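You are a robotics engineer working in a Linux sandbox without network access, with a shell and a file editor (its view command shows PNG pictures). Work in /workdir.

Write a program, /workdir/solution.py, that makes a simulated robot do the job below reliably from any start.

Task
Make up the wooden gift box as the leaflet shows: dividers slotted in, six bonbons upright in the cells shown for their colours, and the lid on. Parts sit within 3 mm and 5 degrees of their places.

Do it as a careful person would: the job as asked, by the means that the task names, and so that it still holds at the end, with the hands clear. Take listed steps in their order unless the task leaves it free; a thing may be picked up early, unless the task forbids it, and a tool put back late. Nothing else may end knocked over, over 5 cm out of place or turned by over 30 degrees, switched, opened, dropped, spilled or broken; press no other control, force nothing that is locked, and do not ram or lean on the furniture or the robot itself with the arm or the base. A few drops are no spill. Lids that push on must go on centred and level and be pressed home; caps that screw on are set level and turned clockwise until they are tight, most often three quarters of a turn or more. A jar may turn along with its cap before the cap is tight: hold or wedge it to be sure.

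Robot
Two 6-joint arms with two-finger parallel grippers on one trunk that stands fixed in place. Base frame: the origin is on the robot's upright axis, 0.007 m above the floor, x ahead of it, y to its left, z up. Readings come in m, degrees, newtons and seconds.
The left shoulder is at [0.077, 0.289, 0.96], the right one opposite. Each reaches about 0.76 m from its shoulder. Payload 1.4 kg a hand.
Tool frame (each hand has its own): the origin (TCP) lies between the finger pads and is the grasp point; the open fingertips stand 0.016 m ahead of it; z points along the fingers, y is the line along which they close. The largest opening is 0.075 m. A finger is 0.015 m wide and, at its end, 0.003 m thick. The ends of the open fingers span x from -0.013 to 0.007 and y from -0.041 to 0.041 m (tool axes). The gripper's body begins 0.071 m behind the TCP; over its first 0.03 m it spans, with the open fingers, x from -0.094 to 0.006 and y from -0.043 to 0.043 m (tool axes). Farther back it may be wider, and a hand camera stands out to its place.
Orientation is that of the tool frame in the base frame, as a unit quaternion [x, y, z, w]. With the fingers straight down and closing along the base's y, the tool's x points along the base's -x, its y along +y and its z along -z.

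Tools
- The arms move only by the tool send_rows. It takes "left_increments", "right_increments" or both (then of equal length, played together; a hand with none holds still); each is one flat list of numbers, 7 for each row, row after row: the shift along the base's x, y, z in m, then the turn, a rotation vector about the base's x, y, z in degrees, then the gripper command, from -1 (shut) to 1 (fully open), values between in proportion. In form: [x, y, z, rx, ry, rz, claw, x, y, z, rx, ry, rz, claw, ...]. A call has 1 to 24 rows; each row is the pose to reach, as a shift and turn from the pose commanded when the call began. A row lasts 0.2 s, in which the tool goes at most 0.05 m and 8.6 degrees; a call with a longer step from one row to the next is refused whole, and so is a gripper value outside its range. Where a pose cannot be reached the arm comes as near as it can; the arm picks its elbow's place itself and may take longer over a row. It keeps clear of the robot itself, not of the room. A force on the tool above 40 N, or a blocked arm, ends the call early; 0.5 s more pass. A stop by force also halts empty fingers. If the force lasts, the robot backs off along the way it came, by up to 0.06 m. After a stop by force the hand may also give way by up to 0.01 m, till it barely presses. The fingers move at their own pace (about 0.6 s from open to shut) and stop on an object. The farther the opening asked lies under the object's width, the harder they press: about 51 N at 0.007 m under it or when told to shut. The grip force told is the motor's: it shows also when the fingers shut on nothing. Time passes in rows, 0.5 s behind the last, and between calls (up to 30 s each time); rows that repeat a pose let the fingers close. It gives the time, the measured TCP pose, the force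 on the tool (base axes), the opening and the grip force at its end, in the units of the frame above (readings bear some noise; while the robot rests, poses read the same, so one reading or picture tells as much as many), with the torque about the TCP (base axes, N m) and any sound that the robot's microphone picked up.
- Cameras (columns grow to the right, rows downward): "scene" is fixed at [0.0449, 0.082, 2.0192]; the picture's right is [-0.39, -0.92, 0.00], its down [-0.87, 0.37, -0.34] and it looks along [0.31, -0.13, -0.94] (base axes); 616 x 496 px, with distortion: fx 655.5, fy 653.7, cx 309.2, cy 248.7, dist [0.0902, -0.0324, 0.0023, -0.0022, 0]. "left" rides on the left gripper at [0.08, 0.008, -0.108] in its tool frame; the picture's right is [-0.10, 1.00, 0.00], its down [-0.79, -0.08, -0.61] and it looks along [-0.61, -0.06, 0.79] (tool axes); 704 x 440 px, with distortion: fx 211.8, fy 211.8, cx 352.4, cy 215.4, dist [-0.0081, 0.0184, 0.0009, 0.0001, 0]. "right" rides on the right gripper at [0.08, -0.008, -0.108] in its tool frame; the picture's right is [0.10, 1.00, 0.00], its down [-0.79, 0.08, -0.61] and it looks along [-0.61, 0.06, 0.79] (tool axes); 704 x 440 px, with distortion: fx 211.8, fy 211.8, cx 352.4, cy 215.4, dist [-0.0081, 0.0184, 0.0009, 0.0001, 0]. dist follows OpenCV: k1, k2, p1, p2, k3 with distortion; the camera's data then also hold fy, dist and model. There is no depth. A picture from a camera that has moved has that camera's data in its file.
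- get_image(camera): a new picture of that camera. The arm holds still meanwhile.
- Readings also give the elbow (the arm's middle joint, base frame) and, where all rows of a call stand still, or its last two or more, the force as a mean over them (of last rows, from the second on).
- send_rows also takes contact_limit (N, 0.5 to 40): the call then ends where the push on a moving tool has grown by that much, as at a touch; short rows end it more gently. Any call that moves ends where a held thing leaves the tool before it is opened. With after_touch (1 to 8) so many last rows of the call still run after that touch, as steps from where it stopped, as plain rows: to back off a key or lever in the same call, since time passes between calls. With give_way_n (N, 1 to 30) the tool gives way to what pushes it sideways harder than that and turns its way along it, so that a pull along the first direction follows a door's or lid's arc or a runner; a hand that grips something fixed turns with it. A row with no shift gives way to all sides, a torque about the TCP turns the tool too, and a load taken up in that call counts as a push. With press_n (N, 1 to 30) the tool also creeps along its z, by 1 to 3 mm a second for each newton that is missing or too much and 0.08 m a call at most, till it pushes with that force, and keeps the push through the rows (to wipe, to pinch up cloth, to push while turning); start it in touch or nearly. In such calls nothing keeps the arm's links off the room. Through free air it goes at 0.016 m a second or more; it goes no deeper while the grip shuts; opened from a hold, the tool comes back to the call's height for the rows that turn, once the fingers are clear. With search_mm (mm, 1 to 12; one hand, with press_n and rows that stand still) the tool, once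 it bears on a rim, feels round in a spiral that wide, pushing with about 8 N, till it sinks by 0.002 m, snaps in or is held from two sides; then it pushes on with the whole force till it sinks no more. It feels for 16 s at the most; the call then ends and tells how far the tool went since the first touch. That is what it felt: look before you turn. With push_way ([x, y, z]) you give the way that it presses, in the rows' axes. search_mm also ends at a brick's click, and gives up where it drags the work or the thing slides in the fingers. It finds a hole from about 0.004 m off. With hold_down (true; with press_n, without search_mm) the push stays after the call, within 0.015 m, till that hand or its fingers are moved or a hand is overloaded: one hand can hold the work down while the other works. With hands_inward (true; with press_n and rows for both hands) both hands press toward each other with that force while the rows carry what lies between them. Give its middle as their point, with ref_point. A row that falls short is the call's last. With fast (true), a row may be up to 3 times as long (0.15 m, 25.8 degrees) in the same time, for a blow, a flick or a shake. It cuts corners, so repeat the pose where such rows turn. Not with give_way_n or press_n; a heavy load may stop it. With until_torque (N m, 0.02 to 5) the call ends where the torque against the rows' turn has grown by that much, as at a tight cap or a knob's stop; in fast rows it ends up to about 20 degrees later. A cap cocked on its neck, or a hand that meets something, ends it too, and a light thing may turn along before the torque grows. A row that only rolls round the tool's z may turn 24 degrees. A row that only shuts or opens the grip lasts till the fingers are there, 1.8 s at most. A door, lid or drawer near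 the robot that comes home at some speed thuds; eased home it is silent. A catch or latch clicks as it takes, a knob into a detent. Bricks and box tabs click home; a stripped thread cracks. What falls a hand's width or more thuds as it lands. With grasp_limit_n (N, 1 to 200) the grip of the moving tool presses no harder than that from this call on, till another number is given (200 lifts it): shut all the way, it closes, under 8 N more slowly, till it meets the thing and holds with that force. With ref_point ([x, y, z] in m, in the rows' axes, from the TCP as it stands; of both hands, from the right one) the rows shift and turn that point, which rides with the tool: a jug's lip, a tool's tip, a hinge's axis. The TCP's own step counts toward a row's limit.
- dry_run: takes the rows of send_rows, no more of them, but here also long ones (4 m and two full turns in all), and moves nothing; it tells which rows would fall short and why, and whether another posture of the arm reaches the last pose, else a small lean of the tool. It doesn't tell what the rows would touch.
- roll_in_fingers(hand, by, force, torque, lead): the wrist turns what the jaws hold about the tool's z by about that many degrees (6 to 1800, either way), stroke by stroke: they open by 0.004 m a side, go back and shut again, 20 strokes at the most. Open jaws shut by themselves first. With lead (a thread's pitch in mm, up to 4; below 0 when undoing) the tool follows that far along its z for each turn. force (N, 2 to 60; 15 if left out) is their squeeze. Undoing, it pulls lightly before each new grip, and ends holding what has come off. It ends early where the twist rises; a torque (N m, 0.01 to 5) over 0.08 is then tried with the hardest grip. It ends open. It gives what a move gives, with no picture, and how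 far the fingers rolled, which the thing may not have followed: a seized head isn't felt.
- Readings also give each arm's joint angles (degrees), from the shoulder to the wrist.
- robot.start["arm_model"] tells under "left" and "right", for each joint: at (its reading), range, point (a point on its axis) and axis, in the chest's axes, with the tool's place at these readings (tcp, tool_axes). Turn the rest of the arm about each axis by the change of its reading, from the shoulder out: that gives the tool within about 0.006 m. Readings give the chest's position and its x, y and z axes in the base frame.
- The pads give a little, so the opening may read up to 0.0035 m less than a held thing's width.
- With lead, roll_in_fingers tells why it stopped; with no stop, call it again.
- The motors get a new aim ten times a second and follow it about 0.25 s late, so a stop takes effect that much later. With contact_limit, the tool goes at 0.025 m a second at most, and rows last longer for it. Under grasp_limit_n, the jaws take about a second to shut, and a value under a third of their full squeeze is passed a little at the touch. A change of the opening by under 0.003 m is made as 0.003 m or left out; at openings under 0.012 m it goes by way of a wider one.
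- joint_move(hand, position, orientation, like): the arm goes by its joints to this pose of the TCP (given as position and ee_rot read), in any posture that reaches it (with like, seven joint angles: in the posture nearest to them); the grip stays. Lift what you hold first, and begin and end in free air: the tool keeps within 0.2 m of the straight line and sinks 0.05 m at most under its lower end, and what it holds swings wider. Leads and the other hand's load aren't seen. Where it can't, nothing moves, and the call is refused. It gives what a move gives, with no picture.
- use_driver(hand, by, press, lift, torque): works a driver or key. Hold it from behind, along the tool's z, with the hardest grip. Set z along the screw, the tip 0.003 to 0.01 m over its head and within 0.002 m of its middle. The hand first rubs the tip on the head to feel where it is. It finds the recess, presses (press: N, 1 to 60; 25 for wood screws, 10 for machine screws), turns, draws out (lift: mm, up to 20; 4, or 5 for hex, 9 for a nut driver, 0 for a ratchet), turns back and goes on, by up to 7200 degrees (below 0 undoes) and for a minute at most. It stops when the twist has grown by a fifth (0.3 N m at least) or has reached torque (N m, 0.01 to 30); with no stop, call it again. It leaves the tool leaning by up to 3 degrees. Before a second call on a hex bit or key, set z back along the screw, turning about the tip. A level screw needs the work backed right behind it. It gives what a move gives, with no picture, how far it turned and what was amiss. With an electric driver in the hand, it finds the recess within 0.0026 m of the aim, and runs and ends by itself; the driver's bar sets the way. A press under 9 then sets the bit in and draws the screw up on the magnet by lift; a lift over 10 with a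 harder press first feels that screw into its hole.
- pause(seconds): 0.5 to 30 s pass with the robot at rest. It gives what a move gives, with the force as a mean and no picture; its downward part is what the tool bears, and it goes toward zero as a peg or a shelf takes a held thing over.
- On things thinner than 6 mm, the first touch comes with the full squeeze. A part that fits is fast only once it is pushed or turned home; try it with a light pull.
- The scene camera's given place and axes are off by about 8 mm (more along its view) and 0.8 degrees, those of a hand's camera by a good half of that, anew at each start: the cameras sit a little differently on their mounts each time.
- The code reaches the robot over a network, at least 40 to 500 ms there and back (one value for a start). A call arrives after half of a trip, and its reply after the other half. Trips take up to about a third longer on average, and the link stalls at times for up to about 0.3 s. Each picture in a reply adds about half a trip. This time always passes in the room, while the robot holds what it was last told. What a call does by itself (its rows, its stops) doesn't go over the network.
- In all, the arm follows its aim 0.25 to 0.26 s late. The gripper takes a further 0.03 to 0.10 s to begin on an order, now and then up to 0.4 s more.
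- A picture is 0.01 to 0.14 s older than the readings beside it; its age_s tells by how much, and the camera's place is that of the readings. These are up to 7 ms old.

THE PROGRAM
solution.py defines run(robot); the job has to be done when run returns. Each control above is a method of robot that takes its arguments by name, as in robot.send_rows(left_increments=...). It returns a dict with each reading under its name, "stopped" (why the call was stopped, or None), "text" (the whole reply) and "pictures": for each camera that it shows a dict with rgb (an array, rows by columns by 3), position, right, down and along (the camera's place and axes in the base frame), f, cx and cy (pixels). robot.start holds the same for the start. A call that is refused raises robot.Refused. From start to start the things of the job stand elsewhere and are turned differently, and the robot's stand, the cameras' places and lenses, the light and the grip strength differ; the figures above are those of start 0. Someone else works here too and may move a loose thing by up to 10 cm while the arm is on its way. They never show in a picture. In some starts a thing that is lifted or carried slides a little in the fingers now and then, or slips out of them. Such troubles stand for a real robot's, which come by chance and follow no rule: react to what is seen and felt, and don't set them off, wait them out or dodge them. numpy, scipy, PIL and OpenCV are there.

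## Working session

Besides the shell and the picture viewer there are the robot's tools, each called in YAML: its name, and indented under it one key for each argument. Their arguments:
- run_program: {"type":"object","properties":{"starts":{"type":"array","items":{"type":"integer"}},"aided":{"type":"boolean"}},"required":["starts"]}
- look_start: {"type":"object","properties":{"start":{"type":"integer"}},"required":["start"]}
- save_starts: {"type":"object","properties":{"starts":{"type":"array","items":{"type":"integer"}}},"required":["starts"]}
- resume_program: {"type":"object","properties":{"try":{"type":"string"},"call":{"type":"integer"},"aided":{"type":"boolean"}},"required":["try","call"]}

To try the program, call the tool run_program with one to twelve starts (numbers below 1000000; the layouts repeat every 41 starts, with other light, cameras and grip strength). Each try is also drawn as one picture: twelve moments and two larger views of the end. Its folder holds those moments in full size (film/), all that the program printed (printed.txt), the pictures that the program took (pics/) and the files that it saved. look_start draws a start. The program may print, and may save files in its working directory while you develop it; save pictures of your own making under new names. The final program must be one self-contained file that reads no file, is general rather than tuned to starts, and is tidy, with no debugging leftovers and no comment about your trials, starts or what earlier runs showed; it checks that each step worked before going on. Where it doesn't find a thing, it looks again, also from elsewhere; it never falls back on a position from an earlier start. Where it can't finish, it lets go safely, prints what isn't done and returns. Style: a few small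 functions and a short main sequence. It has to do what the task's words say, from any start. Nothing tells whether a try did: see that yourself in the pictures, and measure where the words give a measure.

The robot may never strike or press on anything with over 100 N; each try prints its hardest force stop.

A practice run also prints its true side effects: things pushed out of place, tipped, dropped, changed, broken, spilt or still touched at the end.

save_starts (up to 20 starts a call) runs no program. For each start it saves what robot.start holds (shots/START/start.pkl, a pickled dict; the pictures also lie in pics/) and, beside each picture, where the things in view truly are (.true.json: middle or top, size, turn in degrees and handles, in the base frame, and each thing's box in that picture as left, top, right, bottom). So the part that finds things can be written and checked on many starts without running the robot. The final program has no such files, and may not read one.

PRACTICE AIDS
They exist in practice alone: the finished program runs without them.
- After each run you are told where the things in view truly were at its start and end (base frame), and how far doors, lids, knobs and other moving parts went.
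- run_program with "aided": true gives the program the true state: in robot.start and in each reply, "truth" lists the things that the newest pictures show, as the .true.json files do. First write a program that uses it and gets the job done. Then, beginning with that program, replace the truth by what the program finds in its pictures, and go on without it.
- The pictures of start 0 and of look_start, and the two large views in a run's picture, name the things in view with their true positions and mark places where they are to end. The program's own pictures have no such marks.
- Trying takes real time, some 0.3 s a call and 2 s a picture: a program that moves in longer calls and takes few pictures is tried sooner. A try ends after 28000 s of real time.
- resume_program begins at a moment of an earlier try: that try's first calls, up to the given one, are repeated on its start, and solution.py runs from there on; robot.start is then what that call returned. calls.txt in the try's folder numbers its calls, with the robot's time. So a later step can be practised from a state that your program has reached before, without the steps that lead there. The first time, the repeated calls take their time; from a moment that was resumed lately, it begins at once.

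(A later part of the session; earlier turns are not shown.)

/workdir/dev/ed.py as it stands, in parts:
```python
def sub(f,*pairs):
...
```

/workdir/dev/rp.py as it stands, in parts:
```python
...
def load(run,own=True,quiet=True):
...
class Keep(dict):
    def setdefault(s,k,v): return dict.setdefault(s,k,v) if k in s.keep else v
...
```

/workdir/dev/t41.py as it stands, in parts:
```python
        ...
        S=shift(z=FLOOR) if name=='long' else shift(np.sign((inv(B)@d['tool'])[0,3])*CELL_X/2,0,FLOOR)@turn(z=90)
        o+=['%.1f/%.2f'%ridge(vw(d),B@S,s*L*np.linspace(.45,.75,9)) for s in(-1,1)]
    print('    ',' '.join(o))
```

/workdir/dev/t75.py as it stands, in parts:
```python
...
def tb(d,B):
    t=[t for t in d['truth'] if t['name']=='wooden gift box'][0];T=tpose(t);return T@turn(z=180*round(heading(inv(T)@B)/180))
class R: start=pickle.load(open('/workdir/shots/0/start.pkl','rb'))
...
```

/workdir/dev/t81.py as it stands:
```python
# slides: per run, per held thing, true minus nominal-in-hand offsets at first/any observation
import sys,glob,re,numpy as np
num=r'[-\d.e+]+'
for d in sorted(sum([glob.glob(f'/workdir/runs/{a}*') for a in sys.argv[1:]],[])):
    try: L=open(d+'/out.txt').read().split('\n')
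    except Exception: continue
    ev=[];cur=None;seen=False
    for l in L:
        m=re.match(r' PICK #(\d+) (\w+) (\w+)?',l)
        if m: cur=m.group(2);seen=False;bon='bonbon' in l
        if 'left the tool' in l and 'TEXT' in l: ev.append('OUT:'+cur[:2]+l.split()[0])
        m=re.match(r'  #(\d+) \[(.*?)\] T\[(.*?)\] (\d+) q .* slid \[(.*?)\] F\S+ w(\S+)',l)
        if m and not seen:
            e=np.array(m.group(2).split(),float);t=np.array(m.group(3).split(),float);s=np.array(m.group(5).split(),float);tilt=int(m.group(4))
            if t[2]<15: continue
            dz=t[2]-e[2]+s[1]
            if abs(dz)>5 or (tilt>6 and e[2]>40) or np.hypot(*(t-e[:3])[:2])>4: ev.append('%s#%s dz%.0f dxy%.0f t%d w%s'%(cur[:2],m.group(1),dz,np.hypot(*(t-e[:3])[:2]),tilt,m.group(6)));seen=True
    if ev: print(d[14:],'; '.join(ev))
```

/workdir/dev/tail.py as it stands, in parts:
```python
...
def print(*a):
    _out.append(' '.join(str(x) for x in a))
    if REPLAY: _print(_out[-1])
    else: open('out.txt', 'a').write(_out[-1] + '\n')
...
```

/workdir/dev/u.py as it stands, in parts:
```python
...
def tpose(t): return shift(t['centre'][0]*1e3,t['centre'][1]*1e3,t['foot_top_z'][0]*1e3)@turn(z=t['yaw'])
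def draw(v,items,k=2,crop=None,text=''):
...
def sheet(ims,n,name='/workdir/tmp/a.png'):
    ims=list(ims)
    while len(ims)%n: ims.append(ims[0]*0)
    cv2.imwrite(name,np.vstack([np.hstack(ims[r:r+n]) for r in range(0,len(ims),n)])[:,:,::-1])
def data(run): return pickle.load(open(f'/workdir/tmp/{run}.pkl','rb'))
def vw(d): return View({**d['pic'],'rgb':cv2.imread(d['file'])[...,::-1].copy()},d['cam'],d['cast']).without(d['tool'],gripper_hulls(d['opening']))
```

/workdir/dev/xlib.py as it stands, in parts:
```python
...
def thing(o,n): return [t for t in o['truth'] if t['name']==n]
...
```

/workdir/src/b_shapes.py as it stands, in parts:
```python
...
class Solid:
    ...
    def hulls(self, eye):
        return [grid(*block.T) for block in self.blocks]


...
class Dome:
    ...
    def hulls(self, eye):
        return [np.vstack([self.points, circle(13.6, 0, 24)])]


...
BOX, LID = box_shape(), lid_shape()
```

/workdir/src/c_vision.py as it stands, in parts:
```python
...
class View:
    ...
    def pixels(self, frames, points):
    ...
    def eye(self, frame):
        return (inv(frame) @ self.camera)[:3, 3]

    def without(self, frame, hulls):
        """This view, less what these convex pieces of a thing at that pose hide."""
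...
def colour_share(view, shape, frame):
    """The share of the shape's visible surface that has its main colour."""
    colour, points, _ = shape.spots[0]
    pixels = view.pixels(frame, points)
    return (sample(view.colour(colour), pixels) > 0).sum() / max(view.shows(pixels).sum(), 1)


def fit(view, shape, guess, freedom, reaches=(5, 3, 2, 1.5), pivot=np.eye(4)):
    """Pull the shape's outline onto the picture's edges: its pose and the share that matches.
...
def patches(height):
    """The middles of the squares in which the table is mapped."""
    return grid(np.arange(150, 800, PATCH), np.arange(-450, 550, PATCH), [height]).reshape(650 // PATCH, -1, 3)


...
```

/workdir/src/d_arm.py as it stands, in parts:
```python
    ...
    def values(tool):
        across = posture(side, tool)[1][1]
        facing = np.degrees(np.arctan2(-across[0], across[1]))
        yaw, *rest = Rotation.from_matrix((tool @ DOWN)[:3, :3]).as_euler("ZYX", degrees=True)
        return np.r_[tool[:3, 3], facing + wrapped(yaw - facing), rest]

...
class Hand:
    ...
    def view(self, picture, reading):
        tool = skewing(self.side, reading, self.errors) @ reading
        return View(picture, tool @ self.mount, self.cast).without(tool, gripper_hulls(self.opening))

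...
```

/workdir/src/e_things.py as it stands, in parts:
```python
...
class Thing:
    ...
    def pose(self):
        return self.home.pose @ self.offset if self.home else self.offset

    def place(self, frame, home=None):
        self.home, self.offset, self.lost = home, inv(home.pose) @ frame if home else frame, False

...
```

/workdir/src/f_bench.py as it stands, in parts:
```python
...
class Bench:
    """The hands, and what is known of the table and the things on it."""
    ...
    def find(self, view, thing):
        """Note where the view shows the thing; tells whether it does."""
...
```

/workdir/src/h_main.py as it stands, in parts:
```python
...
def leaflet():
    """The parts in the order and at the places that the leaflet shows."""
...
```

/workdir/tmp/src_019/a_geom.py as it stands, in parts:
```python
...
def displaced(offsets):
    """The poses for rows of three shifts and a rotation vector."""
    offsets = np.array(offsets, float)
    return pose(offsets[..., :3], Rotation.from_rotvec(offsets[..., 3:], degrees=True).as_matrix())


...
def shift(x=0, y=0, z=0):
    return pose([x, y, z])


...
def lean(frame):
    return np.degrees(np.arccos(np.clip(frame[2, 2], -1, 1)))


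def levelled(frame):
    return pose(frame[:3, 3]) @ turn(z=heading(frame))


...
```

```bash
cd /workdir && sed -i "s/cur=None/cur='??'/" dev/t81.py && python3 dev/t81.py 03 04 | cut -c1-150
```

```text
030_start104 OUT:??#37; OUT:??#49; OUT:??#57; OUT:??#73; OUT:??#95; OUT:??#99; OUT:??#107; OUT:??#115; OUT:??#153; OUT:??#219; OUT:??#247; OUT:??#271;
030_start62 OUT:??#32; OUT:??#94; OUT:??#98; OUT:??#102; OUT:??#106; OUT:??#110; OUT:??#114; OUT:??#118; OUT:??#122; OUT:??#126; OUT:??#130; OUT:??#13
030_start77 OUT:??#38; OUT:??#42; OUT:??#46; OUT:??#62; OUT:??#66; OUT:??#74; OUT:??#98; OUT:??#102; OUT:??#152; OUT:??#160; OUT:??#172; OUT:??#188; O
032_start104 sh#64 dz0 dxy1 t7 w2.0; sh#94 dz1 dxy2 t8 w2.0
032_start125 sh#63 dz2 dxy2 t7 w2.0; sh#88 dz0 dxy2 t8 w1.9
032_start132 sh#63 dz1 dxy1 t8 w2.1; sh#91 dz-1 dxy2 t8 w1.8; gr#118 dz-1 dxy7 t0 w27.6; sh#322 dz0 dxy1 t7 w2.1
032_start135 sh#62 dz0 dxy2 t7 w1.9; sh#91 dz1 dxy0 t8 w1.9
032_start54 sh#80 dz-0 dxy2 t8 w2.0; sh#163 dz2 dxy2 t7 w2.0
032_start77 sh#67 dz-1 dxy1 t8 w1.9; sh#110 dz0 dxy1 t8 w1.9
034_start174 sh#65 dz1 dxy2 t7 w1.9; sh#93 dz-1 dxy1 t8 w1.9; wh#277 dz0 dxy4 t3 w28.5
034_start178 sh#63 dz-0 dxy3 t7 w2.1; sh#91 dz0 dxy2 t7 w2.1; gr#120 dz1 dxy9 t1 w27.6
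034_start179 sh#95 dz1 dxy2 t7 w1.9; sh#123 dz0 dxy2 t7 w1.9
034_start181 sh#64 dz1 dxy2 t7 w2.0; sh#118 dz1 dxy2 t8 w2.0; br#227 dz1 dxy4 t4 w27.9; sh#523 dz0 dxy1 t8 w2.0
034_start183 sh#82 dz0 dxy1 t8 w2.1; sh#108 dz-0 dxy1 t8 w2.1
034_start187 sh#60 dz0 dxy2 t7 w1.9; sh#86 dz1 dxy1 t7 w1.9
034_start188 sh#67 dz-0 dxy2 t7 w2.0; bo#165 dz-0 dxy2 t7 w2.0; sh#195 dz-2 dxy1 t7 w1.9
034_start190 sh#62 dz2 dxy2 t8 w2.0; sh#88 dz1 dxy3 t7 w2.0
034_start191 sh#65 dz1 dxy2 t8 w1.9; sh#98 dz1 dxy2 t8 w1.9
034_start195 sh#64 dz0 dxy2 t7 w2.0; sh#91 dz-0 dxy1 t8 w2.0
035_start191 sh#67 dz1 dxy2 t8 w1.9; sh#100 dz1 dxy2 t8 w1.9
036_start174 sh#65 dz1 dxy2 t7 w1.9; sh#95 dz0 dxy2 t7 w1.9; sh#338 dz-0 dxy2 t7 w1.9; sh#379 dz1 dxy1 t7 w1.9
036_start181 sh#62 dz0 dxy2 t7 w2.0; sh#90 dz0 dxy2 t8 w2.0
036_start183 sh#76 dz-1 dxy2 t7 w2.1; sh#108 dz-1 dxy1 t7 w2.1
036_start187 sh#60 dz1 dxy2 t7 w1.9; sh#86 dz0 dxy2 t7 w1.9
036_start199 sh#59 dz-1 dxy2 t7 w2.0; sh#87 dz0 dxy1 t8 w2.0
036_start202 sh#61 dz2 dxy2 t8 w1.8; sh#90 dz-1 dxy1 t7 w1.8; gr#119 dz-7 dxy10 t1 w27.8
036_start203 sh#60 dz1 dxy2 t7 w2.0; sh#90 dz-0 dxy1 t7 w2.0
036_start204 sh#81 dz0 dxy2 t7 w2.0; sh#109 dz-1 dxy2 t8 w2.0; sh#433 dz-1 dxy2 t8 w2.0
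040_start205 sh#80 dz2 dxy1 t7 w1.9; sh#118 dz1 dxy1 t8 w1.9
040_start206 sh#81 dz1 dxy1 t8 w2.0; sh#107 dz0 dxy2 t7 w2.0
040_start207 sh#62 dz2 dxy2 t7 w2.1; sh#87 dz1 dxy2 t8 w2.1
040_start208 sh#85 dz1 dxy2 t7 w1.9; sh#112 dz0 dxy1 t8 w1.9; OUT:gr#143; OUT:gr#144
040_start209 sh#75 dz-1 dxy3 t8 w1.9; sh#107 dz0 dxy2 t8 w1.9
040_start210 sh#88 dz-0 dxy1 t7 w2.0; sh#114 dz0 dxy2 t7 w2.0; sh#311 dz0 dxy2 t8 w2.0
040_start211 sh#59 dz-0 dxy2 t7 w2.0; sh#86 dz1 dxy2 t8 w2.0
040_start212 sh#74 dz0 dxy2 t7 w2.0; sh#101 dz0 dxy3 t8 w2.0
040_start213 sh#80 dz0 dxy2 t8 w1.9; sh#107 dz1 dxy2 t8 w1.9
040_start229 sh#80 dz-0 dxy2 t7 w1.9; sh#108 dz-0 dxy2 t8 w2.0; OUT:br#162
043_start208 sh#77 dz-1 dxy1 t8 w1.9; sh#104 dz-0 dxy2 t8 w1.9; gr#143 dz-3 dxy11 t24 w29.2; sh#190 dz0 dxy2 t8 w1.9
043_start229 sh#83 dz0 dxy2 t8 w2.0; sh#110 dz-1 dxy3 t7 w1.9; OUT:pu#347; pu#363 dz2 dxy2 t88 w28.2; sh#459 dz2 dxy2 t7 w2.0; pu#590 dz2 dxy2 t86 w28
044_start214 sh#94 dz-0 dxy2 t8 w2.0; sh#126 dz1 dxy1 t8 w2.0
044_start216 sh#101 dz0 dxy2 t7 w1.8; sh#133 dz-0 dxy2 t8 w1.8; gr#162 dz-1 dxy7 t1 w27.8; gr#204 dz7 dxy1 t45 w27.8; sh#285 dz-0 dxy2 t8 w1.8
044_start218 sh#78 dz1 dxy3 t8 w2.0; sh#110 dz1 dxy2 t8 w2.0
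044_start221 lo#33 dz-10 dxy7 t1 w1.9; sh#63 dz2 dxy1 t8 w1.9; sh#90 dz0 dxy1 t8 w1.9; li#376 dz-8 dxy5 t1 w13.0
044_start223 sh#98 dz1 dxy3 t7 w1.9; sh#138 dz-1 dxy2 t7 w1.9; pi#238 dz-9 dxy11 t0 w28.1; pi#294 dz2 dxy1 t88 w28.1; pi#342 dz5 dxy1 t98 w23.8; pi#38
044_start225 sh#68 dz-1 dxy2 t8 w2.0; sh#96 dz0 dxy1 t8 w2.0
044_start226 sh#73 dz0 dxy3 t8 w1.8; sh#131 dz0 dxy1 t8 w1.8; OUT:pu#352
044_start227 sh#80 dz1 dxy3 t7 w1.9; sh#121 dz-0 dxy1 t8 w1.9
044_start230 sh#81 dz1 dxy1 t8 w2.0; sh#112 dz-1 dxy1 t8 w2.0
045_start217 sh#69 dz0 dxy3 t8 w1.9; sh#99 dz1 dxy2 t8 w1.9
045_start223 sh#86 dz1 dxy2 t7 w1.9; sh#119 dz0 dxy1 t8 w1.9; li#336 dz7 dxy6 t6 w46.9
045_start233 sh#69 dz-0 dxy2 t8 w2.0; sh#96 dz-0 dxy1 t8 w2.0; li#389 dz-6 dxy5 t0 w47.2
045_start234 sh#82 dz-0 dxy2 t7 w2.0; sh#113 dz-0 dxy2 t8 w2.0
045_start235 sh#65 dz1 dxy1 t7 w2.1; sh#93 dz1 dxy2 t8 w2.1
045_start237 sh#83 dz1 dxy2 t8 w1.9; sh#114 dz1 dxy3 t7 w1.9
045_start238 sh#63 dz-0 dxy1 t8 w2.0; sh#91 dz-1 dxy2 t8 w2.0
045_start239 sh#67 dz1 dxy1 t8 w1.9; sh#94 dz1 dxy2 t7 w1.9; sh#189 dz1 dxy1 t7 w1.9; sh#399 dz0 dxy1 t8 w1.9
045_start241 sh#70 dz2 dxy2 t8 w1.9; sh#98 dz1 dxy2 t8 w1.9; OUT:or#331; OUT:wh#461; OUT:wh#521
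045_start242 sh#88 dz-0 dxy3 t7 w1.8; sh#117 dz0 dxy3 t8 w1.8; wh#255 dz-1 dxy4 t1 w28.3
```

```bash
cd /workdir && dev/s 045_start223 318 372 | cut -c1-120; dev/s 045_start233 372 405 | cut -c1-120
```

```text
 #319 box [-55.7 22.2 52.2 -19.1 2.9 105.7] q 1.00 F [-4 -1 1] z 1.8
 SEAT #319 purple bonbon 1.1 [0.8 0.5] T[1.3 0.4 0.5] 0 1.00
 PICK #319 lid left at [577.4 201.1 729.4] tilt 0 yaw -20 to yaw -87 roll 0
 #324 lid [0.0 1.4 25.0 -0.2 0.2 0.7] q 0.90 F [-2 1 0] z -1.5
 #327 lid [0.1 -1.0 0.7 -0.2 0.4 0.2] q 0.81 F [-2 0 0] z -1.2
 #332 [-0.9 -1.9 20.4 -0.8 -0.3 -0.1] T[-1.1 -0.9 20.5] 1 q 0.91 0.81 slid [0.6 0.4 -0.1] F0 w46.9
 #334 [1.2 -0.9 18.8 -0.4 0.0 -0.2] T[1.0 -0.1 19.5] 1 q 0.91 0.84 slid [0.6 0.4 -0.1] F-1 w46.9
 #336 [7.2 7.7 14.0 3.5 -3.7 0.2] T[3.2 2.8 20.5] 6 q 0.89 0.88 slid [0.6 0.4 -0.1] F0 w46.9
 #338 [0.9 -1.8 24.9 7.4 -4.3 0.1] T[-0.2 -3.0 24.5] 8 q 0.96 0.87 slid [0.6 0.4 -0.1] F0 w46.9
Trying again: the hand does not come into line with the box
 BACK #338
 #341 [-2.0 0.9 19.6 -0.2 -0.0 -0.0] T[-1.9 1.1 20.5] 1 q 0.89 0.85 slid [0.6 0.4 -0.1] F-1 w46.9
 #343 [0.6 -0.1 20.2 -0.3 -0.3 0.0] T[-0.0 0.0 20.5] 1 q 0.86 0.84 slid [0.6 0.4 -0.1] F0 w46.9
 #345 [6.8 7.5 14.8 3.5 -3.7 0.1] T[2.2 2.9 21.5] 6 q 0.88 0.89 slid [0.6 0.4 -0.1] F0 w46.9
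 #347 [0.3 -2.1 24.6 7.2 -4.1 0.3] T[-1.3 -3.9 24.5] 8 q 0.95 0.88 slid [0.6 0.4 -0.1] F0 w46.9
Trying again: the hand does not come into line with the box
 BACK #347
 #350 [-2.9 1.3 19.8 0.0 -0.1 -0.0] T[-2.9 1.2 20.5] 0 q 0.91 0.85 slid [0.6 0.4 -0.1] F0 w46.9
 #352 [1.1 -0.5 20.0 -0.1 -0.3 -0.2] T[1.0 -0.1 20.5] 1 q 0.92 0.84 slid [0.6 0.4 -0.1] F0 w46.9
 #354 [7.6 8.4 12.3 3.1 -3.6 0.1] T[2.2 2.9 19.5] 6 q 0.87 0.88 slid [0.6 0.4 -0.1] F1 w46.9
 #356 [-0.9 -2.2 27.2 7.8 -3.8 0.4] T[-2.3 -3.9 27.5] 8 q 0.94 0.89 slid [0.6 0.4 -0.1] F0 w46.9
Trying again: the hand does not come into line with the box
 BACK #356
 #359 [-1.5 1.2 19.9 0.0 -0.2 -0.1] T[-1.9 1.1 20.5] 0 q 0.92 0.86 slid [0.6 0.4 -0.1] F0 w46.9
 #361 [1.7 0.5 20.8 -0.1 -0.3 -0.3] T[1.1 0.9 21.5] 0 q 0.89 0.86 slid [0.6 0.4 -0.1] F0 w46.9
 #363 [3.8 2.3 19.1 5.5 -3.8 -0.1] T[2.1 0.9 19.5] 6 q 0.91 0.89 slid [0.6 0.4 -0.1] F0 w46.9
 SEAT #370 lid 0.8 [-3.8 1.0 0.7 0.8 -0.1 -0.1] T[-1.0 0.1 0.5] 0 0.89
END calls 373 pics 126 t 995.1 cpu 49
 #372 box [-11.0 13.0 49.9 1.8 18.0 42.9] q 0.99 F [-2 -2 0] z 2.1
 SEAT #372 purple bonbon 0.6 [-1.0 -0.7] T[-1.4 -0.1 -0.5] 0 0.94
 PICK #372 lid left at [580.6 84.4 735.3] tilt 0 yaw -1 to yaw 14 roll 0
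 #378 lid [-0.7 -2.4 22.6 -0.4 0.0 -0.4] q 0.89 F [-3 2 0] z 1.3
 #381 lid [0.6 -0.2 2.2 0.0 -0.3 -0.2] q 0.76 F [-1 1 1] z 1.2
 #383 lid [0.7 0.1 0.9 0.0 -0.3 -0.2] q 0.74 F [-1 1 0] z 1.0
 #387 [0.2 -1.8 17.2 -0.2 1.6 -0.3] T[0.5 -2.2 17.5] 2 q 0.93 0.74 slid [0.1 -0.8 0.0] F-1 w47.2
 #389 [-3.5 -4.7 27.3 -0.7 0.4 0.1] T[0.7 -1.2 22.5] 0 q 0.89 0.74 slid [0.1 -0.8 0.0] F0 w47.2
Trying again: the hand does not come into line with the box
 BACK #389
 #392 [4.6 3.1 14.5 0.2 -0.8 -0.3] T[4.8 2.9 14.5] 1 q 0.97 0.74 slid [0.1 -0.8 0.0] F0 w47.2
 #394 [0.2 -0.5 21.0 -0.3 -0.0 -0.2] T[0.7 -1.2 21.5] 0 q 0.88 0.74 slid [0.1 -0.8 0.0] F1 w47.2
 #396 [1.9 2.9 17.8 5.0 -4.4 -0.2] T[1.2 0.7 18.5] 7 q 0.98 0.73 slid [0.1 -0.8 0.0] F0 w47.2
 #398 [3.1 3.1 18.8 5.2 -4.0 -0.2] T[2.4 1.5 19.5] 7 q 0.97 0.73 slid [0.1 -0.8 0.0] F0 w47.2
 SEAT #405 lid 0.5 [0.3 -0.5 -0.5 -0.4 -0.3 0.0] T[0.2 1.0 0.5] 0 0.89
END calls 407 pics 132 t 972.9 cpu 39
```

```bash
cd /workdir/dev && ls -t | head -24 | tr '\n' ' '; ls -lt ../tmp | head -8; cat rp.py; cat t76.py t77.py | head -70; nproc
```

```text
t81.py t80.py t79.py t78.py t77.py t76.py r t75.py t74.py tail.py t73.py x6.py t70.py t72.py t71.py t57.py t69.py t68.py t67.py t66.py x_clear.py t65.py t64.py t63.py total 134632
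-rw-r--r-- 1 agent agent    911707 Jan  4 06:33 a.png
-rw-r--r-- 1 agent agent    601758 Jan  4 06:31 044_start216.pkl
-rw-r--r-- 1 agent agent    522283 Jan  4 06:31 044_start223.pkl
-rw-r--r-- 1 agent agent    689710 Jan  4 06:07 036_start204.pkl
-rw-r--r-- 1 agent agent    426249 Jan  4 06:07 036_start199.pkl
-rw-r--r-- 1 agent agent    449166 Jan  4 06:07 036_start202.pkl
-rw-r--r-- 1 agent agent    613857 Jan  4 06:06 036_start174.pkl
"""replay: python3 dev/rp.py RUN [own] [n n n ...] -> sheet of the fits in those calls"""
import sys,glob,pickle,json,os,cv2,numpy as np
def load(run,own=True,quiet=True):
    d=glob.glob(f'/workdir/runs/*{run}')[0];G={}
    src=open(d+'/solution.py').read() if own else ''.join(open(f).read() for f in sorted(glob.glob('/workdir/src/*.py'))+['/workdir/dev/tail.py'])
    exec(compile(src,'sol','exec'),G);G['REPLAY']=True
    if quiet: G['_print']=lambda *a:0
    start,log=pickle.load(open(d+'/log.pkl','rb'));files=[f for f in sorted(glob.glob(d+'/pics/*.png'),key=lambda f:int(os.path.basename(f).split('_')[0])) if '/000_' not in f]
    idx={i+1:f for i,f in zip([i for i,l in enumerate(log) if l[0]=='get_image'],files)}
    class R:
        Refused=RuntimeError;n=0;stop=1e9
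        def do(s,name,kw):
            if s.n>=min(len(log),s.stop) or log[s.n][0]!=name: raise SystemExit
            o=dict(log[s.n][2]);s.n+=1
            if name=='get_image': o['pictures']={k:{**p,'n':s.n,'rgb':cv2.imread(idx[s.n])[...,::-1].copy()} for k,p in o['pictures'].items()}
            return o
        def send_rows(s,**kw): return s.do('send_rows',kw)
        def get_image(s,**kw): return s.do('get_image',kw)
        def pause(s,**kw): return s.do('pause',kw)
    r=R();r.start=start;r.log=log;r.idx=idx;return G,r
class Keep(dict):
    def setdefault(s,k,v): return dict.setdefault(s,k,v) if k in s.keep else v
def play(G,r,stop=1e9,keep=None):
    if keep is not None: G['FITS']=Keep();G['FITS'].keep={min([m for m in r.idx if m>=n] or [max(r.idx)]) for n in keep}
    r.stop=stop
    try: G['run'](r)
    except SystemExit: pass
def show(G,r,ns,k=2,box=(182,20,522,270),cols=2):
    ims=[]
    for n in ns:
        n=min([m for m in r.idx if m>=n] or [max(r.idx)])
        im=cv2.resize(cv2.imread(r.idx[n]),None,fx=k,fy=k,interpolation=cv2.INTER_CUBIC);txt=str(n)
        if n in G['FITS'] and not os.environ.get('RAW'):
            v,*F=G['FITS'][n];best={}
            for s,T,q in F:
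                if q>best.get(id(s),(0,0,-1))[2]: best[id(s)]=(s,T,q)
            for (s,T,q),col in zip(best.values(),[(0,255,0),(255,0,255),(255,255,0),(0,255,255)]*9):
                txt+=' %.2f'%q
                try:
                    for u in v.project(s,T)[1]: cv2.circle(im,tuple(int(round(a)) for a in (u+.5)*k-.5),int(k>=3),col,-1)
                except Exception: pass
        im=im[int(box[1]*k):int(box[3]*k),int(box[0]*k):int(box[2]*k)].copy();cv2.putText(im,txt,(3,16),0,.55,(0,255,255),2);ims.append(im)
    while len(ims)%cols: ims.append(ims[0]*0)
    cv2.imwrite('/workdir/tmp/a.png',np.vstack([np.hstack(ims[i:i+cols]) for i in range(0,len(ims),cols)]))
if __name__=='__main__':
    G,r=load(sys.argv[1],not os.environ.get('NEW'),not os.environ.get('NEW'));ns=[int(a) for a in sys.argv[2:]]
    if not os.environ.get('RAW'): play(G,r,max(ns)+4 if ns else 1e9,ns)
    if ns: show(G,r,ns,*eval(os.environ.get('V','()')))
from u import *
ims=[]
for run,ns in (('044_start216',(162,169)),('044_start223',(238,))):
    D=data(run)
    for n in ns:
        d=D[n];v=vw(d);B=d['found']['box'];print(offsets_of(inv(B)@d['before']['box']))
        ims.append(draw(v,[(BOX,B,(0,255,0))],1.5,(520,420),n))
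sheet(ims,3)
from u import *
class R: start=pickle.load(open('/workdir/shots/0/start.pkl','rb'))
def bm(view,shape,guess,freedom,exit,ring):
    def starts():
        yield guess
        yield home_in(view, shape, guess)
        if ring: yield from guess@pose(circle(ring,0,8))
        if bq > 0:
            ways = np.array([(1, 0, 0), (0, 1, 0), unit(view.eye(best))])
            yield from levelled(best) @ pose(np.vstack([np.zeros(3), 7 * ways, -7 * ways]))
    best,bq=None,0
    with suppress(Trouble):
        for start in starts():
            frame, quality = fit(view, shape, start, freedom)
            sound = abs(frame[2, 3] - guess[2, 3]) < 3 * freedom[2] + 0.02 * norm(view.eye(guess))
            sound &= lean(inv(guess) @ frame) < 4 + 2 * freedom[3]
            if sound and quality > max(bq + 0.02, 0.55): best, bq = frame, quality
            if bq > exit: break
    return best,bq
rng=np.random.default_rng(0);P={p.name:p for p in leaflet()};V=[(.92,0),(.97,0),(.97,4),(.97,5.5)];bad=np.zeros(len(V));N=0;W=[]
for f in sorted(glob.glob('/workdir/tmp/04*_start*.pkl')+glob.glob('/workdir/tmp/036*_start*.pkl')):
    D=pickle.load(open(f,'rb'))
    for n,d in list(D.items())[::3]:
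        if 'box' not in d['found'] or not d['held'] or d['held']=='box': continue
        v=vw(d);F=d['tool']@d['grasp'];v=v.without(F,P[d['held']].shape.hulls(v.eye(F)))
        ref,q=bm(v,BOX,d['found']['box'],RESTING,.99,5)
        if ref is None: continue
        g=levelled(ref)@displaced(rng.normal(size=6)*[3,3,2,0,0,1]);N+=1
        for i,a in enumerate(V):
            B,qq=bm(v,BOX,g,RESTING,*a)
            if B is not None and qq>.8 and norm((B-ref)[:3,3])>3:
                bad[i]+=1
                if i==2: print(f[13:-4],n,'%.2f %.2f'%(q,qq),offsets_of(inv(ref)@B))
print(N,bad)
2
```

```bash
cd /workdir/dev && cat u.py t29.py; du -sh ../runs ../tmp; df -h /workdir | tail -1; V='(1.5,(92,0,612,300),2)' python3 rp.py 045_start223 334 336
```

```text
import sys,glob,pickle,json,os,time
exec(''.join(open(f).read() for f in sorted(glob.glob('/workdir/src/*.py'))))
np.set_printoptions(precision=1,suppress=True,linewidth=200)
def tpose(t): return shift(t['centre'][0]*1e3,t['centre'][1]*1e3,t['foot_top_z'][0]*1e3)@turn(z=t['yaw'])
def draw(v,items,k=2,crop=None,text=''):
    im=cv2.resize(v.picture['rgb'],None,fx=k,fy=k,interpolation=cv2.INTER_CUBIC);al=[]
    for shape,T,col in items:
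        if T is None: continue
        try: uv=v.project(shape,T)[1]
        except Trouble: uv=v.pixels(T,shape.outline(v.eye(T))[0])
        al.append(uv)
        for u in uv: cv2.circle(im,tuple(int(round(a)) for a in (u+.5)*k-.5),int(k>=2),col,-1)
    if crop:
        c=((al[0].min(0)+al[0].max(0))/2*k).astype(int) if al else np.array([352,150])*k;w,h=crop
        x0=int(np.clip(c[0]-w//2,0,im.shape[1]-w));y0=int(np.clip(c[1]-h//2,0,im.shape[0]-h));im=im[y0:y0+h,x0:x0+w]
    im=np.ascontiguousarray(im);cv2.putText(im,str(text),(3,16),0,.55,(255,255,0),2)
    return im
def sheet(ims,n,name='/workdir/tmp/a.png'):
    ims=list(ims)
    while len(ims)%n: ims.append(ims[0]*0)
    cv2.imwrite(name,np.vstack([np.hstack(ims[r:r+n]) for r in range(0,len(ims),n)])[:,:,::-1])
def data(run): return pickle.load(open(f'/workdir/tmp/{run}.pkl','rb'))
def vw(d): return View({**d['pic'],'rgb':cv2.imread(d['file'])[...,::-1].copy()},d['cam'],d['cast']).without(d['tool'],gripper_hulls(d['opening']))
"""collect (picture, camera, cast, tool, opening, box pose, held, truth) for runs"""
import rp,sys,pickle,numpy as np
for run in sys.argv[1:]:
    G,r=rp.load(run);D={};H=G['Hand'];look=H.look;B=G['Bench'];find=B.find
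    def l(h):
        v=look(h);n=v.picture['n'];D[n]=dict(file=r.idx[n],pic={k:x for k,x in v.picture.items() if k!='rgb'},cam=v.camera,cast=v.cast,tool=h.tool,opening=h.opening,hand=h.name,held=h.held and h.held.name,grasp=h.grasp,spot=h.hold and h.hold.spot,truth=r.log[n-1][2].get('truth'),found={},before={});return v
    def f(b,v,t):
        D[v.picture['n']]['before'][t.name]=t.pose;D[v.picture['n']]['table']=b.table
        D[v.picture['n']]['in']={p.name:p.offset for p in b.parts if p.home is b.box}
        ok=find(b,v,t)
        if ok: D[v.picture['n']]['found'][t.name]=t.pose
        return ok
    H.look=l;B.find=f;rp.play(G,r,1e9,());pickle.dump(D,open(f'/workdir/tmp/{run}.pkl','wb'))
6.5G	../runs
132M	../tmp
/dev/vda        252G  8.3G   73G  11% /
```

View /workdir/tmp/a.png

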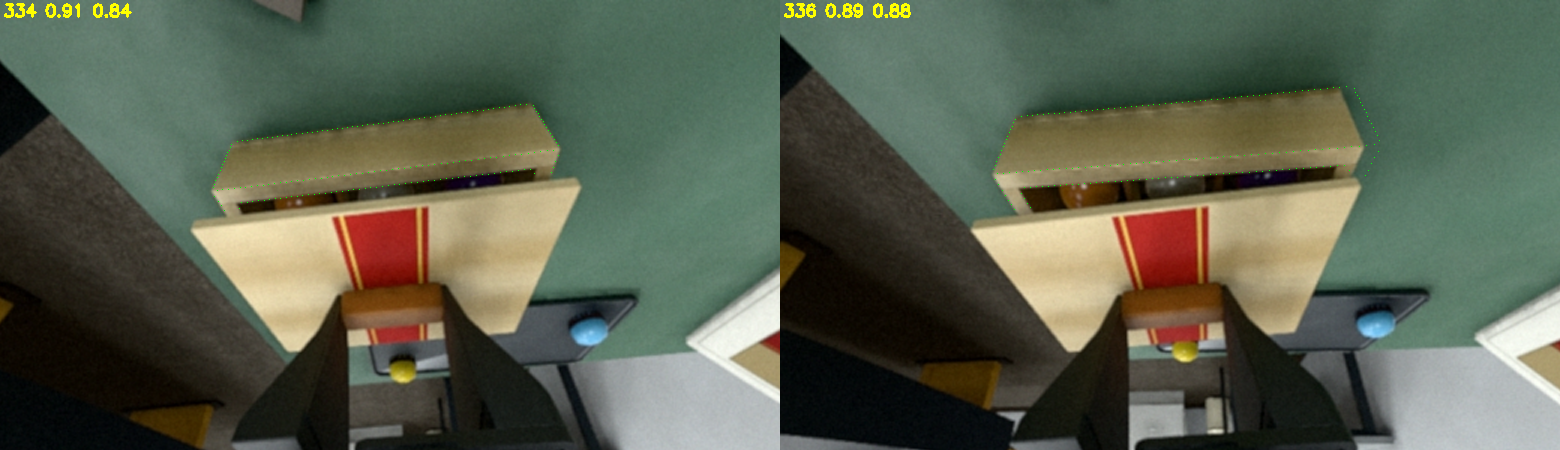

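```bash
cd /workdir/dev && (python3 t29.py $(ls ../runs | grep -E '^(045|040)') >/dev/null 2>&1 &  python3 t29.py $(ls ../runs | grep -E '^(044|043)') > /dev/null 2>&1; wait); ls ../tmp/04*.pkl | wc -l
```

```text
32
```

```bash
cd /workdir/dev && cat > t82.py <<'E'
from u import *
Z={};J=[]
for f in sorted(glob.glob('/workdir/tmp/04*_start*.pkl')):
    D=pickle.load(open(f,'rb'));zs={}
    for n,d in D.items():
        for k,F in d['found'].items():
            if k in('box','lid','rack'): zs.setdefault((k,d['hand']),[]).append((n,F[2,3]-d['table'],d['held'],norm((F-d['cam'])[:3,3])))
    for (k,h),L in zs.items():
        m=np.median([z for _,z,_,_ in L])
        for n,z,held,dist in L:
            Z.setdefault((k,(held or 'none').split()[-1],dist>220),[]).append((z,z-m))
            if abs(z-m)>4.5 and k=='box': J.append('%s#%d %s z%.0f m%.0f d%.0f'%(f[13:-4].replace('start',''),n,(held or '--')[:2],z,m,dist))
for k,v in sorted(Z.items()):
    v=np.array(v);print(k,len(v),np.percentile(v[:,0],[1,10,50,90,99]),np.percentile(v[:,1],[1,10,90,99]))
print(len(J),'; '.join(J[:40]))
E
python3 t82.py
```

```text
('box', 'bonbon', np.False_) 900 [-1.1  0.   1.4  3.3  4.6] [-1.3 -0.7  0.5  1.7]
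('box', 'bonbon', np.True_) 58 [-1.3 -0.6  1.5  2.4  3.5] [-0.9 -0.5  0.9  1.8]
('box', 'divider', np.False_) 692 [-1.2 -0.   1.5  3.4  4.3] [-1.1 -0.6  0.5  1. ]
('box', 'lid', np.False_) 83 [-4.8  0.5  1.6  3.6  7.6] [-6.6 -0.6  0.7  5.8]
('box', 'none', np.False_) 1184 [-0.5  0.2  1.8  3.7  4.8] [-1.2 -0.6  1.1  1.9]
('box', 'none', np.True_) 28 [-0.7  0.8  2.   3.   3.5] [-0.2 -0.1  1.2  1.7]
('lid', 'none', np.False_) 71 [-2.3 -1.1  0.9  2.1  4.3] [-0.6 -0.2  0.2  1. ]
('rack', 'divider', np.False_) 14 [-2.1 -1.   0.4  1.4  1.7] [-2.3 -1.5 -0.   0. ]
('rack', 'none', np.False_) 204 [-2.1 -0.5  0.8  2.9  4.7] [-0.7 -0.3  0.4  0.8]
('rack', 'none', np.True_) 1 [1.2 1.2 1.2 1.2 1.2] [0. 0. 0. 0.]
10 040_206#285 -- z-9 m0 d198; 043_208#143 gr z-6 m2 d156; 044_217#47 lo z-5 m1 d169; 044_221#33 lo z-8 m3 d210; 044_221#376 li z-6 m3 d206; 044_223#238 pi z-9 m1 d192; 045_223#336 li z7 m2 d194; 045_223#345 li z7 m2 d195; 045_223#354 li z8 m2 d193; 045_233#389 li z-5 m1 d203
```

```bash
cd /workdir/dev && cat ed.py; python3 - <<'E'
from ed import sub
sub('c', ('    best, best_quality = None, 0\n    for guess in guesses:','\n\ndef find_mount'), '''    best, best_quality, best_score = None, 0, -np.inf
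    for guess in guesses:
        with suppress(Trouble):
            for start in starts(guess):
                frame, quality = fit(view, shape, start, freedom)
                rise = frame[2, 3] - guess[2, 3]
                score = quality - 0.03 * (rise / freedom[2]) ** 2 * solid
                sound = quality > 0.55 and abs(rise) < 3 * freedom[2] + 0.02 * norm(view.eye(guess))
                sound &= lean(inv(guess) @ frame) < 4 + 2 * freedom[3]
                sound &= colour_share(view, shape, frame) > 0.4 or quality > 0.8 and solid
                if sound and score > best_score + 0.02:
                    best, best_quality, best_score = frame, quality, score
                if best_score > 0.96:
                    return best, best_quality
    return best, best_quality
''', 'if isinstance(shape, Solid) and best_quality > 0:   # one', 'if solid and best is not None:      # one',
'''none is sound."""
    def starts''','''none is sound."""
    solid = isinstance(shape, Solid)

    def starts''')
sub('f', '''        guesses = [levelled(thing.pose)] if abs(thing.pose[2, 3] - self.table) < 20 else []
''','''        height = thing.pose[2, 3] - self.table
        likely = height if thing.round else np.clip(height, 0, 3)
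        guesses = [shift(z=likely - height) @ levelled(thing.pose)] if abs(height) < 20 else []
''')
E
sed -n '/^def best_match/,/^def find_mount/p' ../src/c_vision.py
cat > t83.py <<'E'
from u import *
class R: start=pickle.load(open('/workdir/shots/0/start.pkl','rb'))
rng=np.random.default_rng(0);P={p.name:p for p in leaflet()};N=0;b=Bench(R,leaflet());b.top=np.ones(patches(0).shape[:2],np.uint8);t0=time.time()
for f in sorted(glob.glob('/workdir/tmp/04*_start*.pkl'))[int(sys.argv[1])::2]:
    D=pickle.load(open(f,'rb'))
    for n,d in D.items():
        if 'box' not in d['found'] or d['held']=='box': continue
        m=np.median([e['found']['box'][2,3] for e in D.values() if 'box' in e['found'] and e['hand']==d['hand']])
        odd=abs(d['found']['box'][2,3]-m)>3 or abs(d['before']['box'][2,3]-m)>4
        if not(odd or d['held']=='lid' or n%9==0): continue
        v=vw(d);F=d['tool']@d['grasp'];b.table=d['table']
        if d['held']: v=v.without(F,P[d['held']].shape.hulls(v.eye(F)))
        for k in (0,1):
            b.box.place(d['before']['box']@displaced(k*rng.normal(size=6)*[3,3,1,0,0,1]));N+=1
            ok=b.find(v,b.box)
            if not ok or abs(b.box.pose[2,3]-m)>3: print(f[13:-4],n,k,d['held'],ok,'%.1f'%(b.box.pose[2,3]-m),'was %.1f'%(d['found']['box'][2,3]-m))
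print(N,(time.time()-t0)/N)
E
python3 t83.py 0 & python3 t83.py 1; wait
```

```text
def sub(f,*pairs):
    p='/workdir/'+(f if '/' in f else 'src/'+[x for x in __import__('os').listdir('/workdir/src') if x.startswith(f+'_')][0]);s=open(p).read()
    for a,b in zip(pairs[::2],pairs[1::2]):
        if isinstance(a,tuple):
            i=s.index(a[0]);j=s.index(a[1],i+1) if a[1] else len(s);s=s[:i]+b+s[j:]
        else:
            assert a in s,a
            s=s.replace(a,b)
    open(p,'w').write(s)
def best_match(view, shape, guesses, freedom):
    """The best pose that any of the guesses leads to and its quality; no pose if none is sound."""
    solid = isinstance(shape, Solid)

    def starts(guess):
        yield guess
        yield home_in(view, shape, guess)
        if solid and best is not None:      # one side of a wall is like the other
            yield from guess @ pose(circle(4, 0, 8))
            ways = np.array([(1, 0, 0), (0, 1, 0), unit(view.eye(best))])
            yield from levelled(best) @ pose(np.vstack([np.zeros(3), 7 * ways, -7 * ways]))

    best, best_quality, best_score = None, 0, -np.inf
    for guess in guesses:
        with suppress(Trouble):
            for start in starts(guess):
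                frame, quality = fit(view, shape, start, freedom)
                rise = frame[2, 3] - guess[2, 3]
                score = quality - 0.03 * (rise / freedom[2]) ** 2 * solid
                sound = quality > 0.55 and abs(rise) < 3 * freedom[2] + 0.02 * norm(view.eye(guess))
                sound &= lean(inv(guess) @ frame) < 4 + 2 * freedom[3]
                sound &= colour_share(view, shape, frame) > 0.4 or quality > 0.8 and solid
                if sound and score > best_score + 0.02:
                    best, best_quality, best_score = frame, quality, score
                if best_score > 0.96:
                    return best, best_quality
    return best, best_quality


def find_mount(pictures, listed, opening):
040_start209 25 0 None True -3.7 was -3.7
040_start209 25 1 None True -3.7 was -3.7
040_start209 28 0 None True -3.4 was -3.4
040_start209 28 1 None True -3.4 was -3.4
043_start208 397 1 lid True 4.9 was 2.1
044_start217 47 0 long divider True -5.7 was -5.7
044_start217 47 1 long divider True -5.7 was -5.7
402 0.08077964675960256
040_start206 325 1 lid False 1.0 was 0.1
045_start242 424 0 lid True -3.3 was 0.6
045_start242 424 1 lid True -3.3 was 0.6
474 0.08928936644445491
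```

```bash
cd /workdir/dev && cat > t84.py <<'E'
from u import *
class R: start=pickle.load(open('/workdir/shots/0/start.pkl','rb'))
P={p.name:p for p in leaflet()};b=Bench(R,leaflet());b.top=np.ones(patches(0).shape[:2],np.uint8);ims=[]
_fit=fit
def fit(*a,**k):
    r=_fit(*a,**k);L.append('%.1f/%.2f'%(r[0][2,3]-b.table,r[1]));return r
for run,n in (('044_start217',47),('045_start242',424)):
    d=data(run)[n];v=vw(d);F=d['tool']@d['grasp'];b.table=d['table'];v=v.without(F,P[d['held']].shape.hulls(v.eye(F)));L=[]
    b.box.place(d['before']['box']);b.find(v,b.box);print('%.1f'%(d['before']['box'][2,3]-b.table),*L)
    ims.append(draw(v,[(BOX,b.box.pose,(0,255,0)),(BOX,d['before']['box'],(255,0,255))],1.7,(700,480),n))
sheet(ims,2)
E
python3 t84.py; ./s 044_start217 40 56
```

```text
0.2
1.5
 #41 [1.8 -0.6 44.5 -0.1 -4.3 -0.2] T[1.0 0.1 45.0] 4 q 0.99 0.98 slid [-0.2 -0.4 0.0] F1 w1.9
 #43 [-0.0 0.6 33.5 -0.2 -4.2 0.2] T[-1.1 0.9 34.0] 4 q 0.99 0.96 slid [-0.2 -0.4 0.0] F-1 w1.9
 #45 [1.1 0.7 28.8 -0.2 -4.8 0.4] T[0.0 0.0 29.] 5 q 0.99 0.96 slid [-0.2 -0.4 0.0] F3 w1.9
 #47 [-0.8 1.0 17.2 0.4 -0.9 0.6] T[-0.1 1.0 17.0] 15 q 0.99 0.68 slid [-0.2 -0.4 0.0] F28 w1.9
Trying again: the long divider is caught
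 BACK #47
Trying again: the rack is not where it was
 BACK #54
```

View /workdir/tmp/a.png

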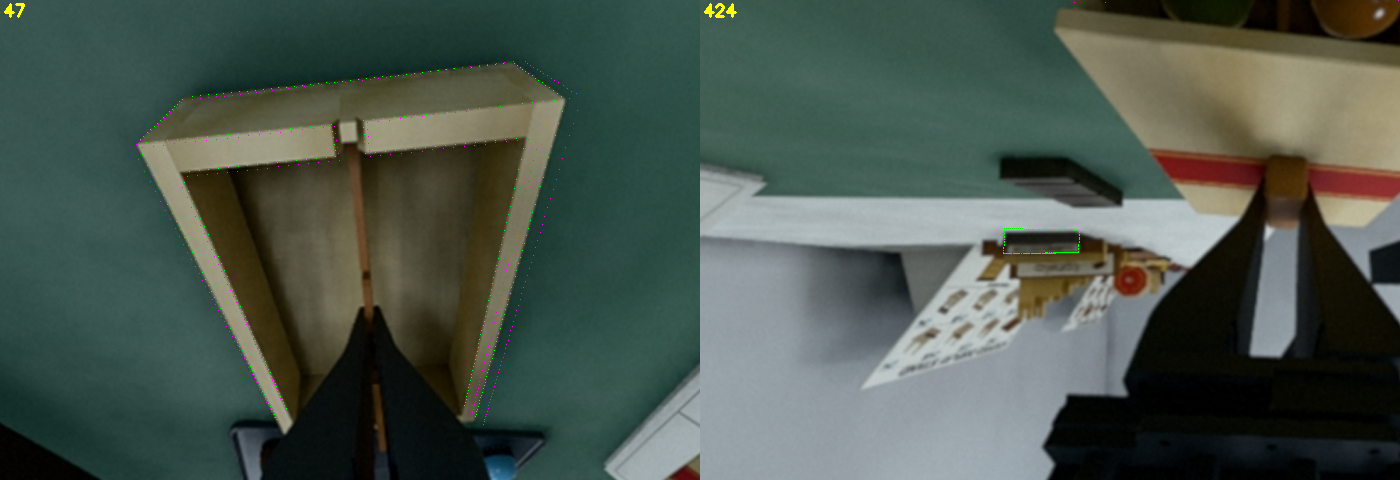

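```bash
cd /workdir/dev && cat > t84.py <<'E'
from u import *
import u
class R: start=pickle.load(open('/workdir/shots/0/start.pkl','rb'))
P={p.name:p for p in leaflet()};b=Bench(R,leaflet());b.top=np.zeros(patches(0).shape[:2],np.uint8);ims=[]
def fit2(*a,**k):
    r=fit(*a,**k);L.append('%.1f/%.2f'%(r[0][2,3]-b.table,r[1]));return r
u.fit=fit2
for run,n in (('040_start206',325),('045_start242',424)):
    d=data(run)[n];v=vw(d);F=d['tool']@d['grasp'];b.table=d['table'];v=v.without(F,P[d['held']].shape.hulls(v.eye(F)));L=[]
    b.box.place(d['before']['box']);b.find(v,b.box);print('%.1f'%(d['before']['box'][2,3]-b.table),*L)
    ims.append(draw(v,[(BOX,b.box.pose,(0,255,0))],1.7,(700,400),n))
sheet(ims,2)
E
python3 t84.py; ./s 045_start242 418 432
```

```text
2.3 2.8/0.81 2.8/0.81 -2.6/0.34 -3.5/0.37 1.2/0.67 -0.1/0.35 3.1/0.25 1.4/0.26 0.8/0.59 7.9/0.57 2.8/0.80
1.5 1.4/0.78 1.4/0.78 1.4/0.77 3.6/0.57 3.6/0.57 3.6/0.50 -0.1/0.42 2.6/0.42 0.7/0.49 4.4/0.46 1.4/0.78 0.1/0.28 1.1/0.53 4.0/0.43 0.1/0.41 1.1/0.51 1.3/0.78 1.4/0.78 1.4/0.78 1.4/0.77 3.6/0.57 3.6/0.57 3.6/0.50 -0.1/0.42 2.6/0.42 0.7/0.49 4.4/0.46 1.4/0.78 0.1/0.28 1.1/0.53 4.0/0.43 0.1/0.41 1.1/0.51 1.3/0.78
 #420 [-2.4 2.6 19.0 1.4 0.7 -0.5] T[-3.0 2.0 19.5] 2 q 0.89 0.79 slid [0.4 0.6 0.1] F-1 w13.1
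 #422 [0.8 0.3 21.8 0.2 0.9 0.3] T[0.0 0.0 22.5] 0 q 0.89 0.78 slid [0.4 0.6 0.1] F0 w13.1
 #424 [2.4 2.1 18.0 6.3 -3.5 -0.3] T[1.0 0.0 18.5] 7 q 0.78 0.75 slid [0.4 0.6 0.1] F0 w13.1
 SEAT #431 lid 0.4 [2.8 -1.4 -0.2 -0.1 0.4 0.5] T[1.0 -1.0 0.5] 0 0.87
END calls 434 pics 141 t 978.9 cpu 51
```

View /workdir/tmp/a.png

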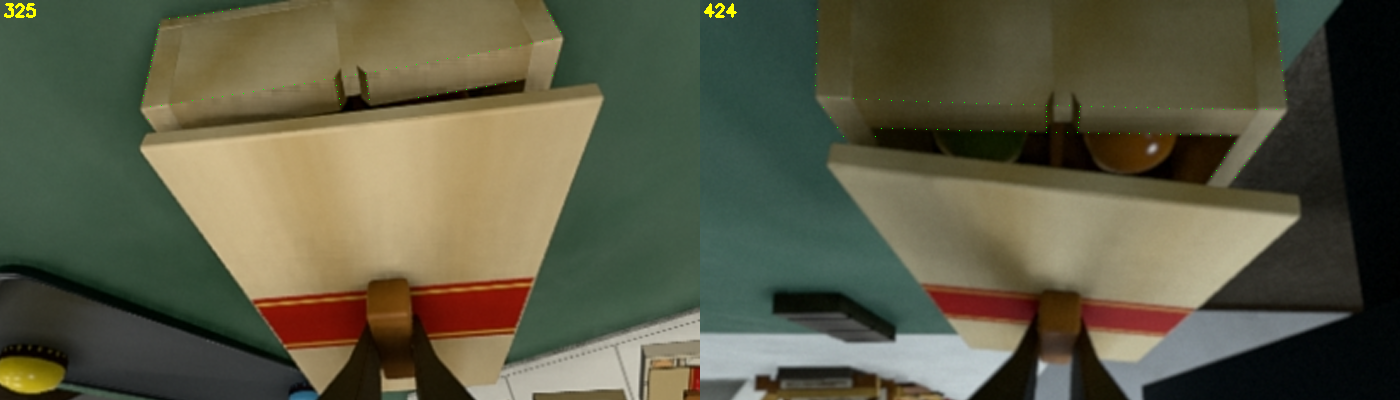

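```bash
cd /workdir/dev && cat > t85.py <<'E'
from u import *
ims=[]
for run,ns,name in (('045_start241',(486,491,503,506),'white'),('043_start229',(350,355,358,590),'purple'),('044_start223',(270,280,290,330),'pink')):
    D=data(run)
    for n in ns:
        n=min(m for m in D if m>=n);d=D[n];v=vw(d);t=[t for t in d['truth'] if name in t['name']]
        if not t: continue
        t=t[0]
        # offset between the truth and my frame, from the nearest box sighting
        m=min([m for m in D if 'box' in D[m]['found'] and D[m]['hand']==d['hand'] and any(x['name']=='wooden gift box' for x in D[m]['truth'])],key=lambda m:abs(m-n))
        tb=[x for x in D[m]['truth'] if x['name']=='wooden gift box'][0];off=D[m]['found']['box'][:3,3]-tpose(tb)[:3,3]
        c=v.pixels(np.eye(4),[np.array(t['centre'])*1e3+off])[0].astype(int);x,y=np.clip(c-55,0,[594,330])
        im=cv2.resize(v.picture['rgb'][y:y+110,x:x+110],None,fx=3,fy=3,interpolation=cv2.INTER_CUBIC);im=(255*(im/255.)**.7).astype(np.uint8)
        cv2.putText(im,'%d y%d t%d'%(n,t['yaw'],t['tilt']),(3,16),0,.55,(255,255,0),2);ims.append(im)
print(t)
sheet(ims,4)
E
python3 t85.py
```

```text
{'name': 'pink bonbon', 'centre': [0.487, -0.006, 0.758], 'size': [0.03, 0.029, 0.025], 'yaw': 110.0, 'tilt': 88, 'foot_top_z': [0.739, 0.778]}
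```

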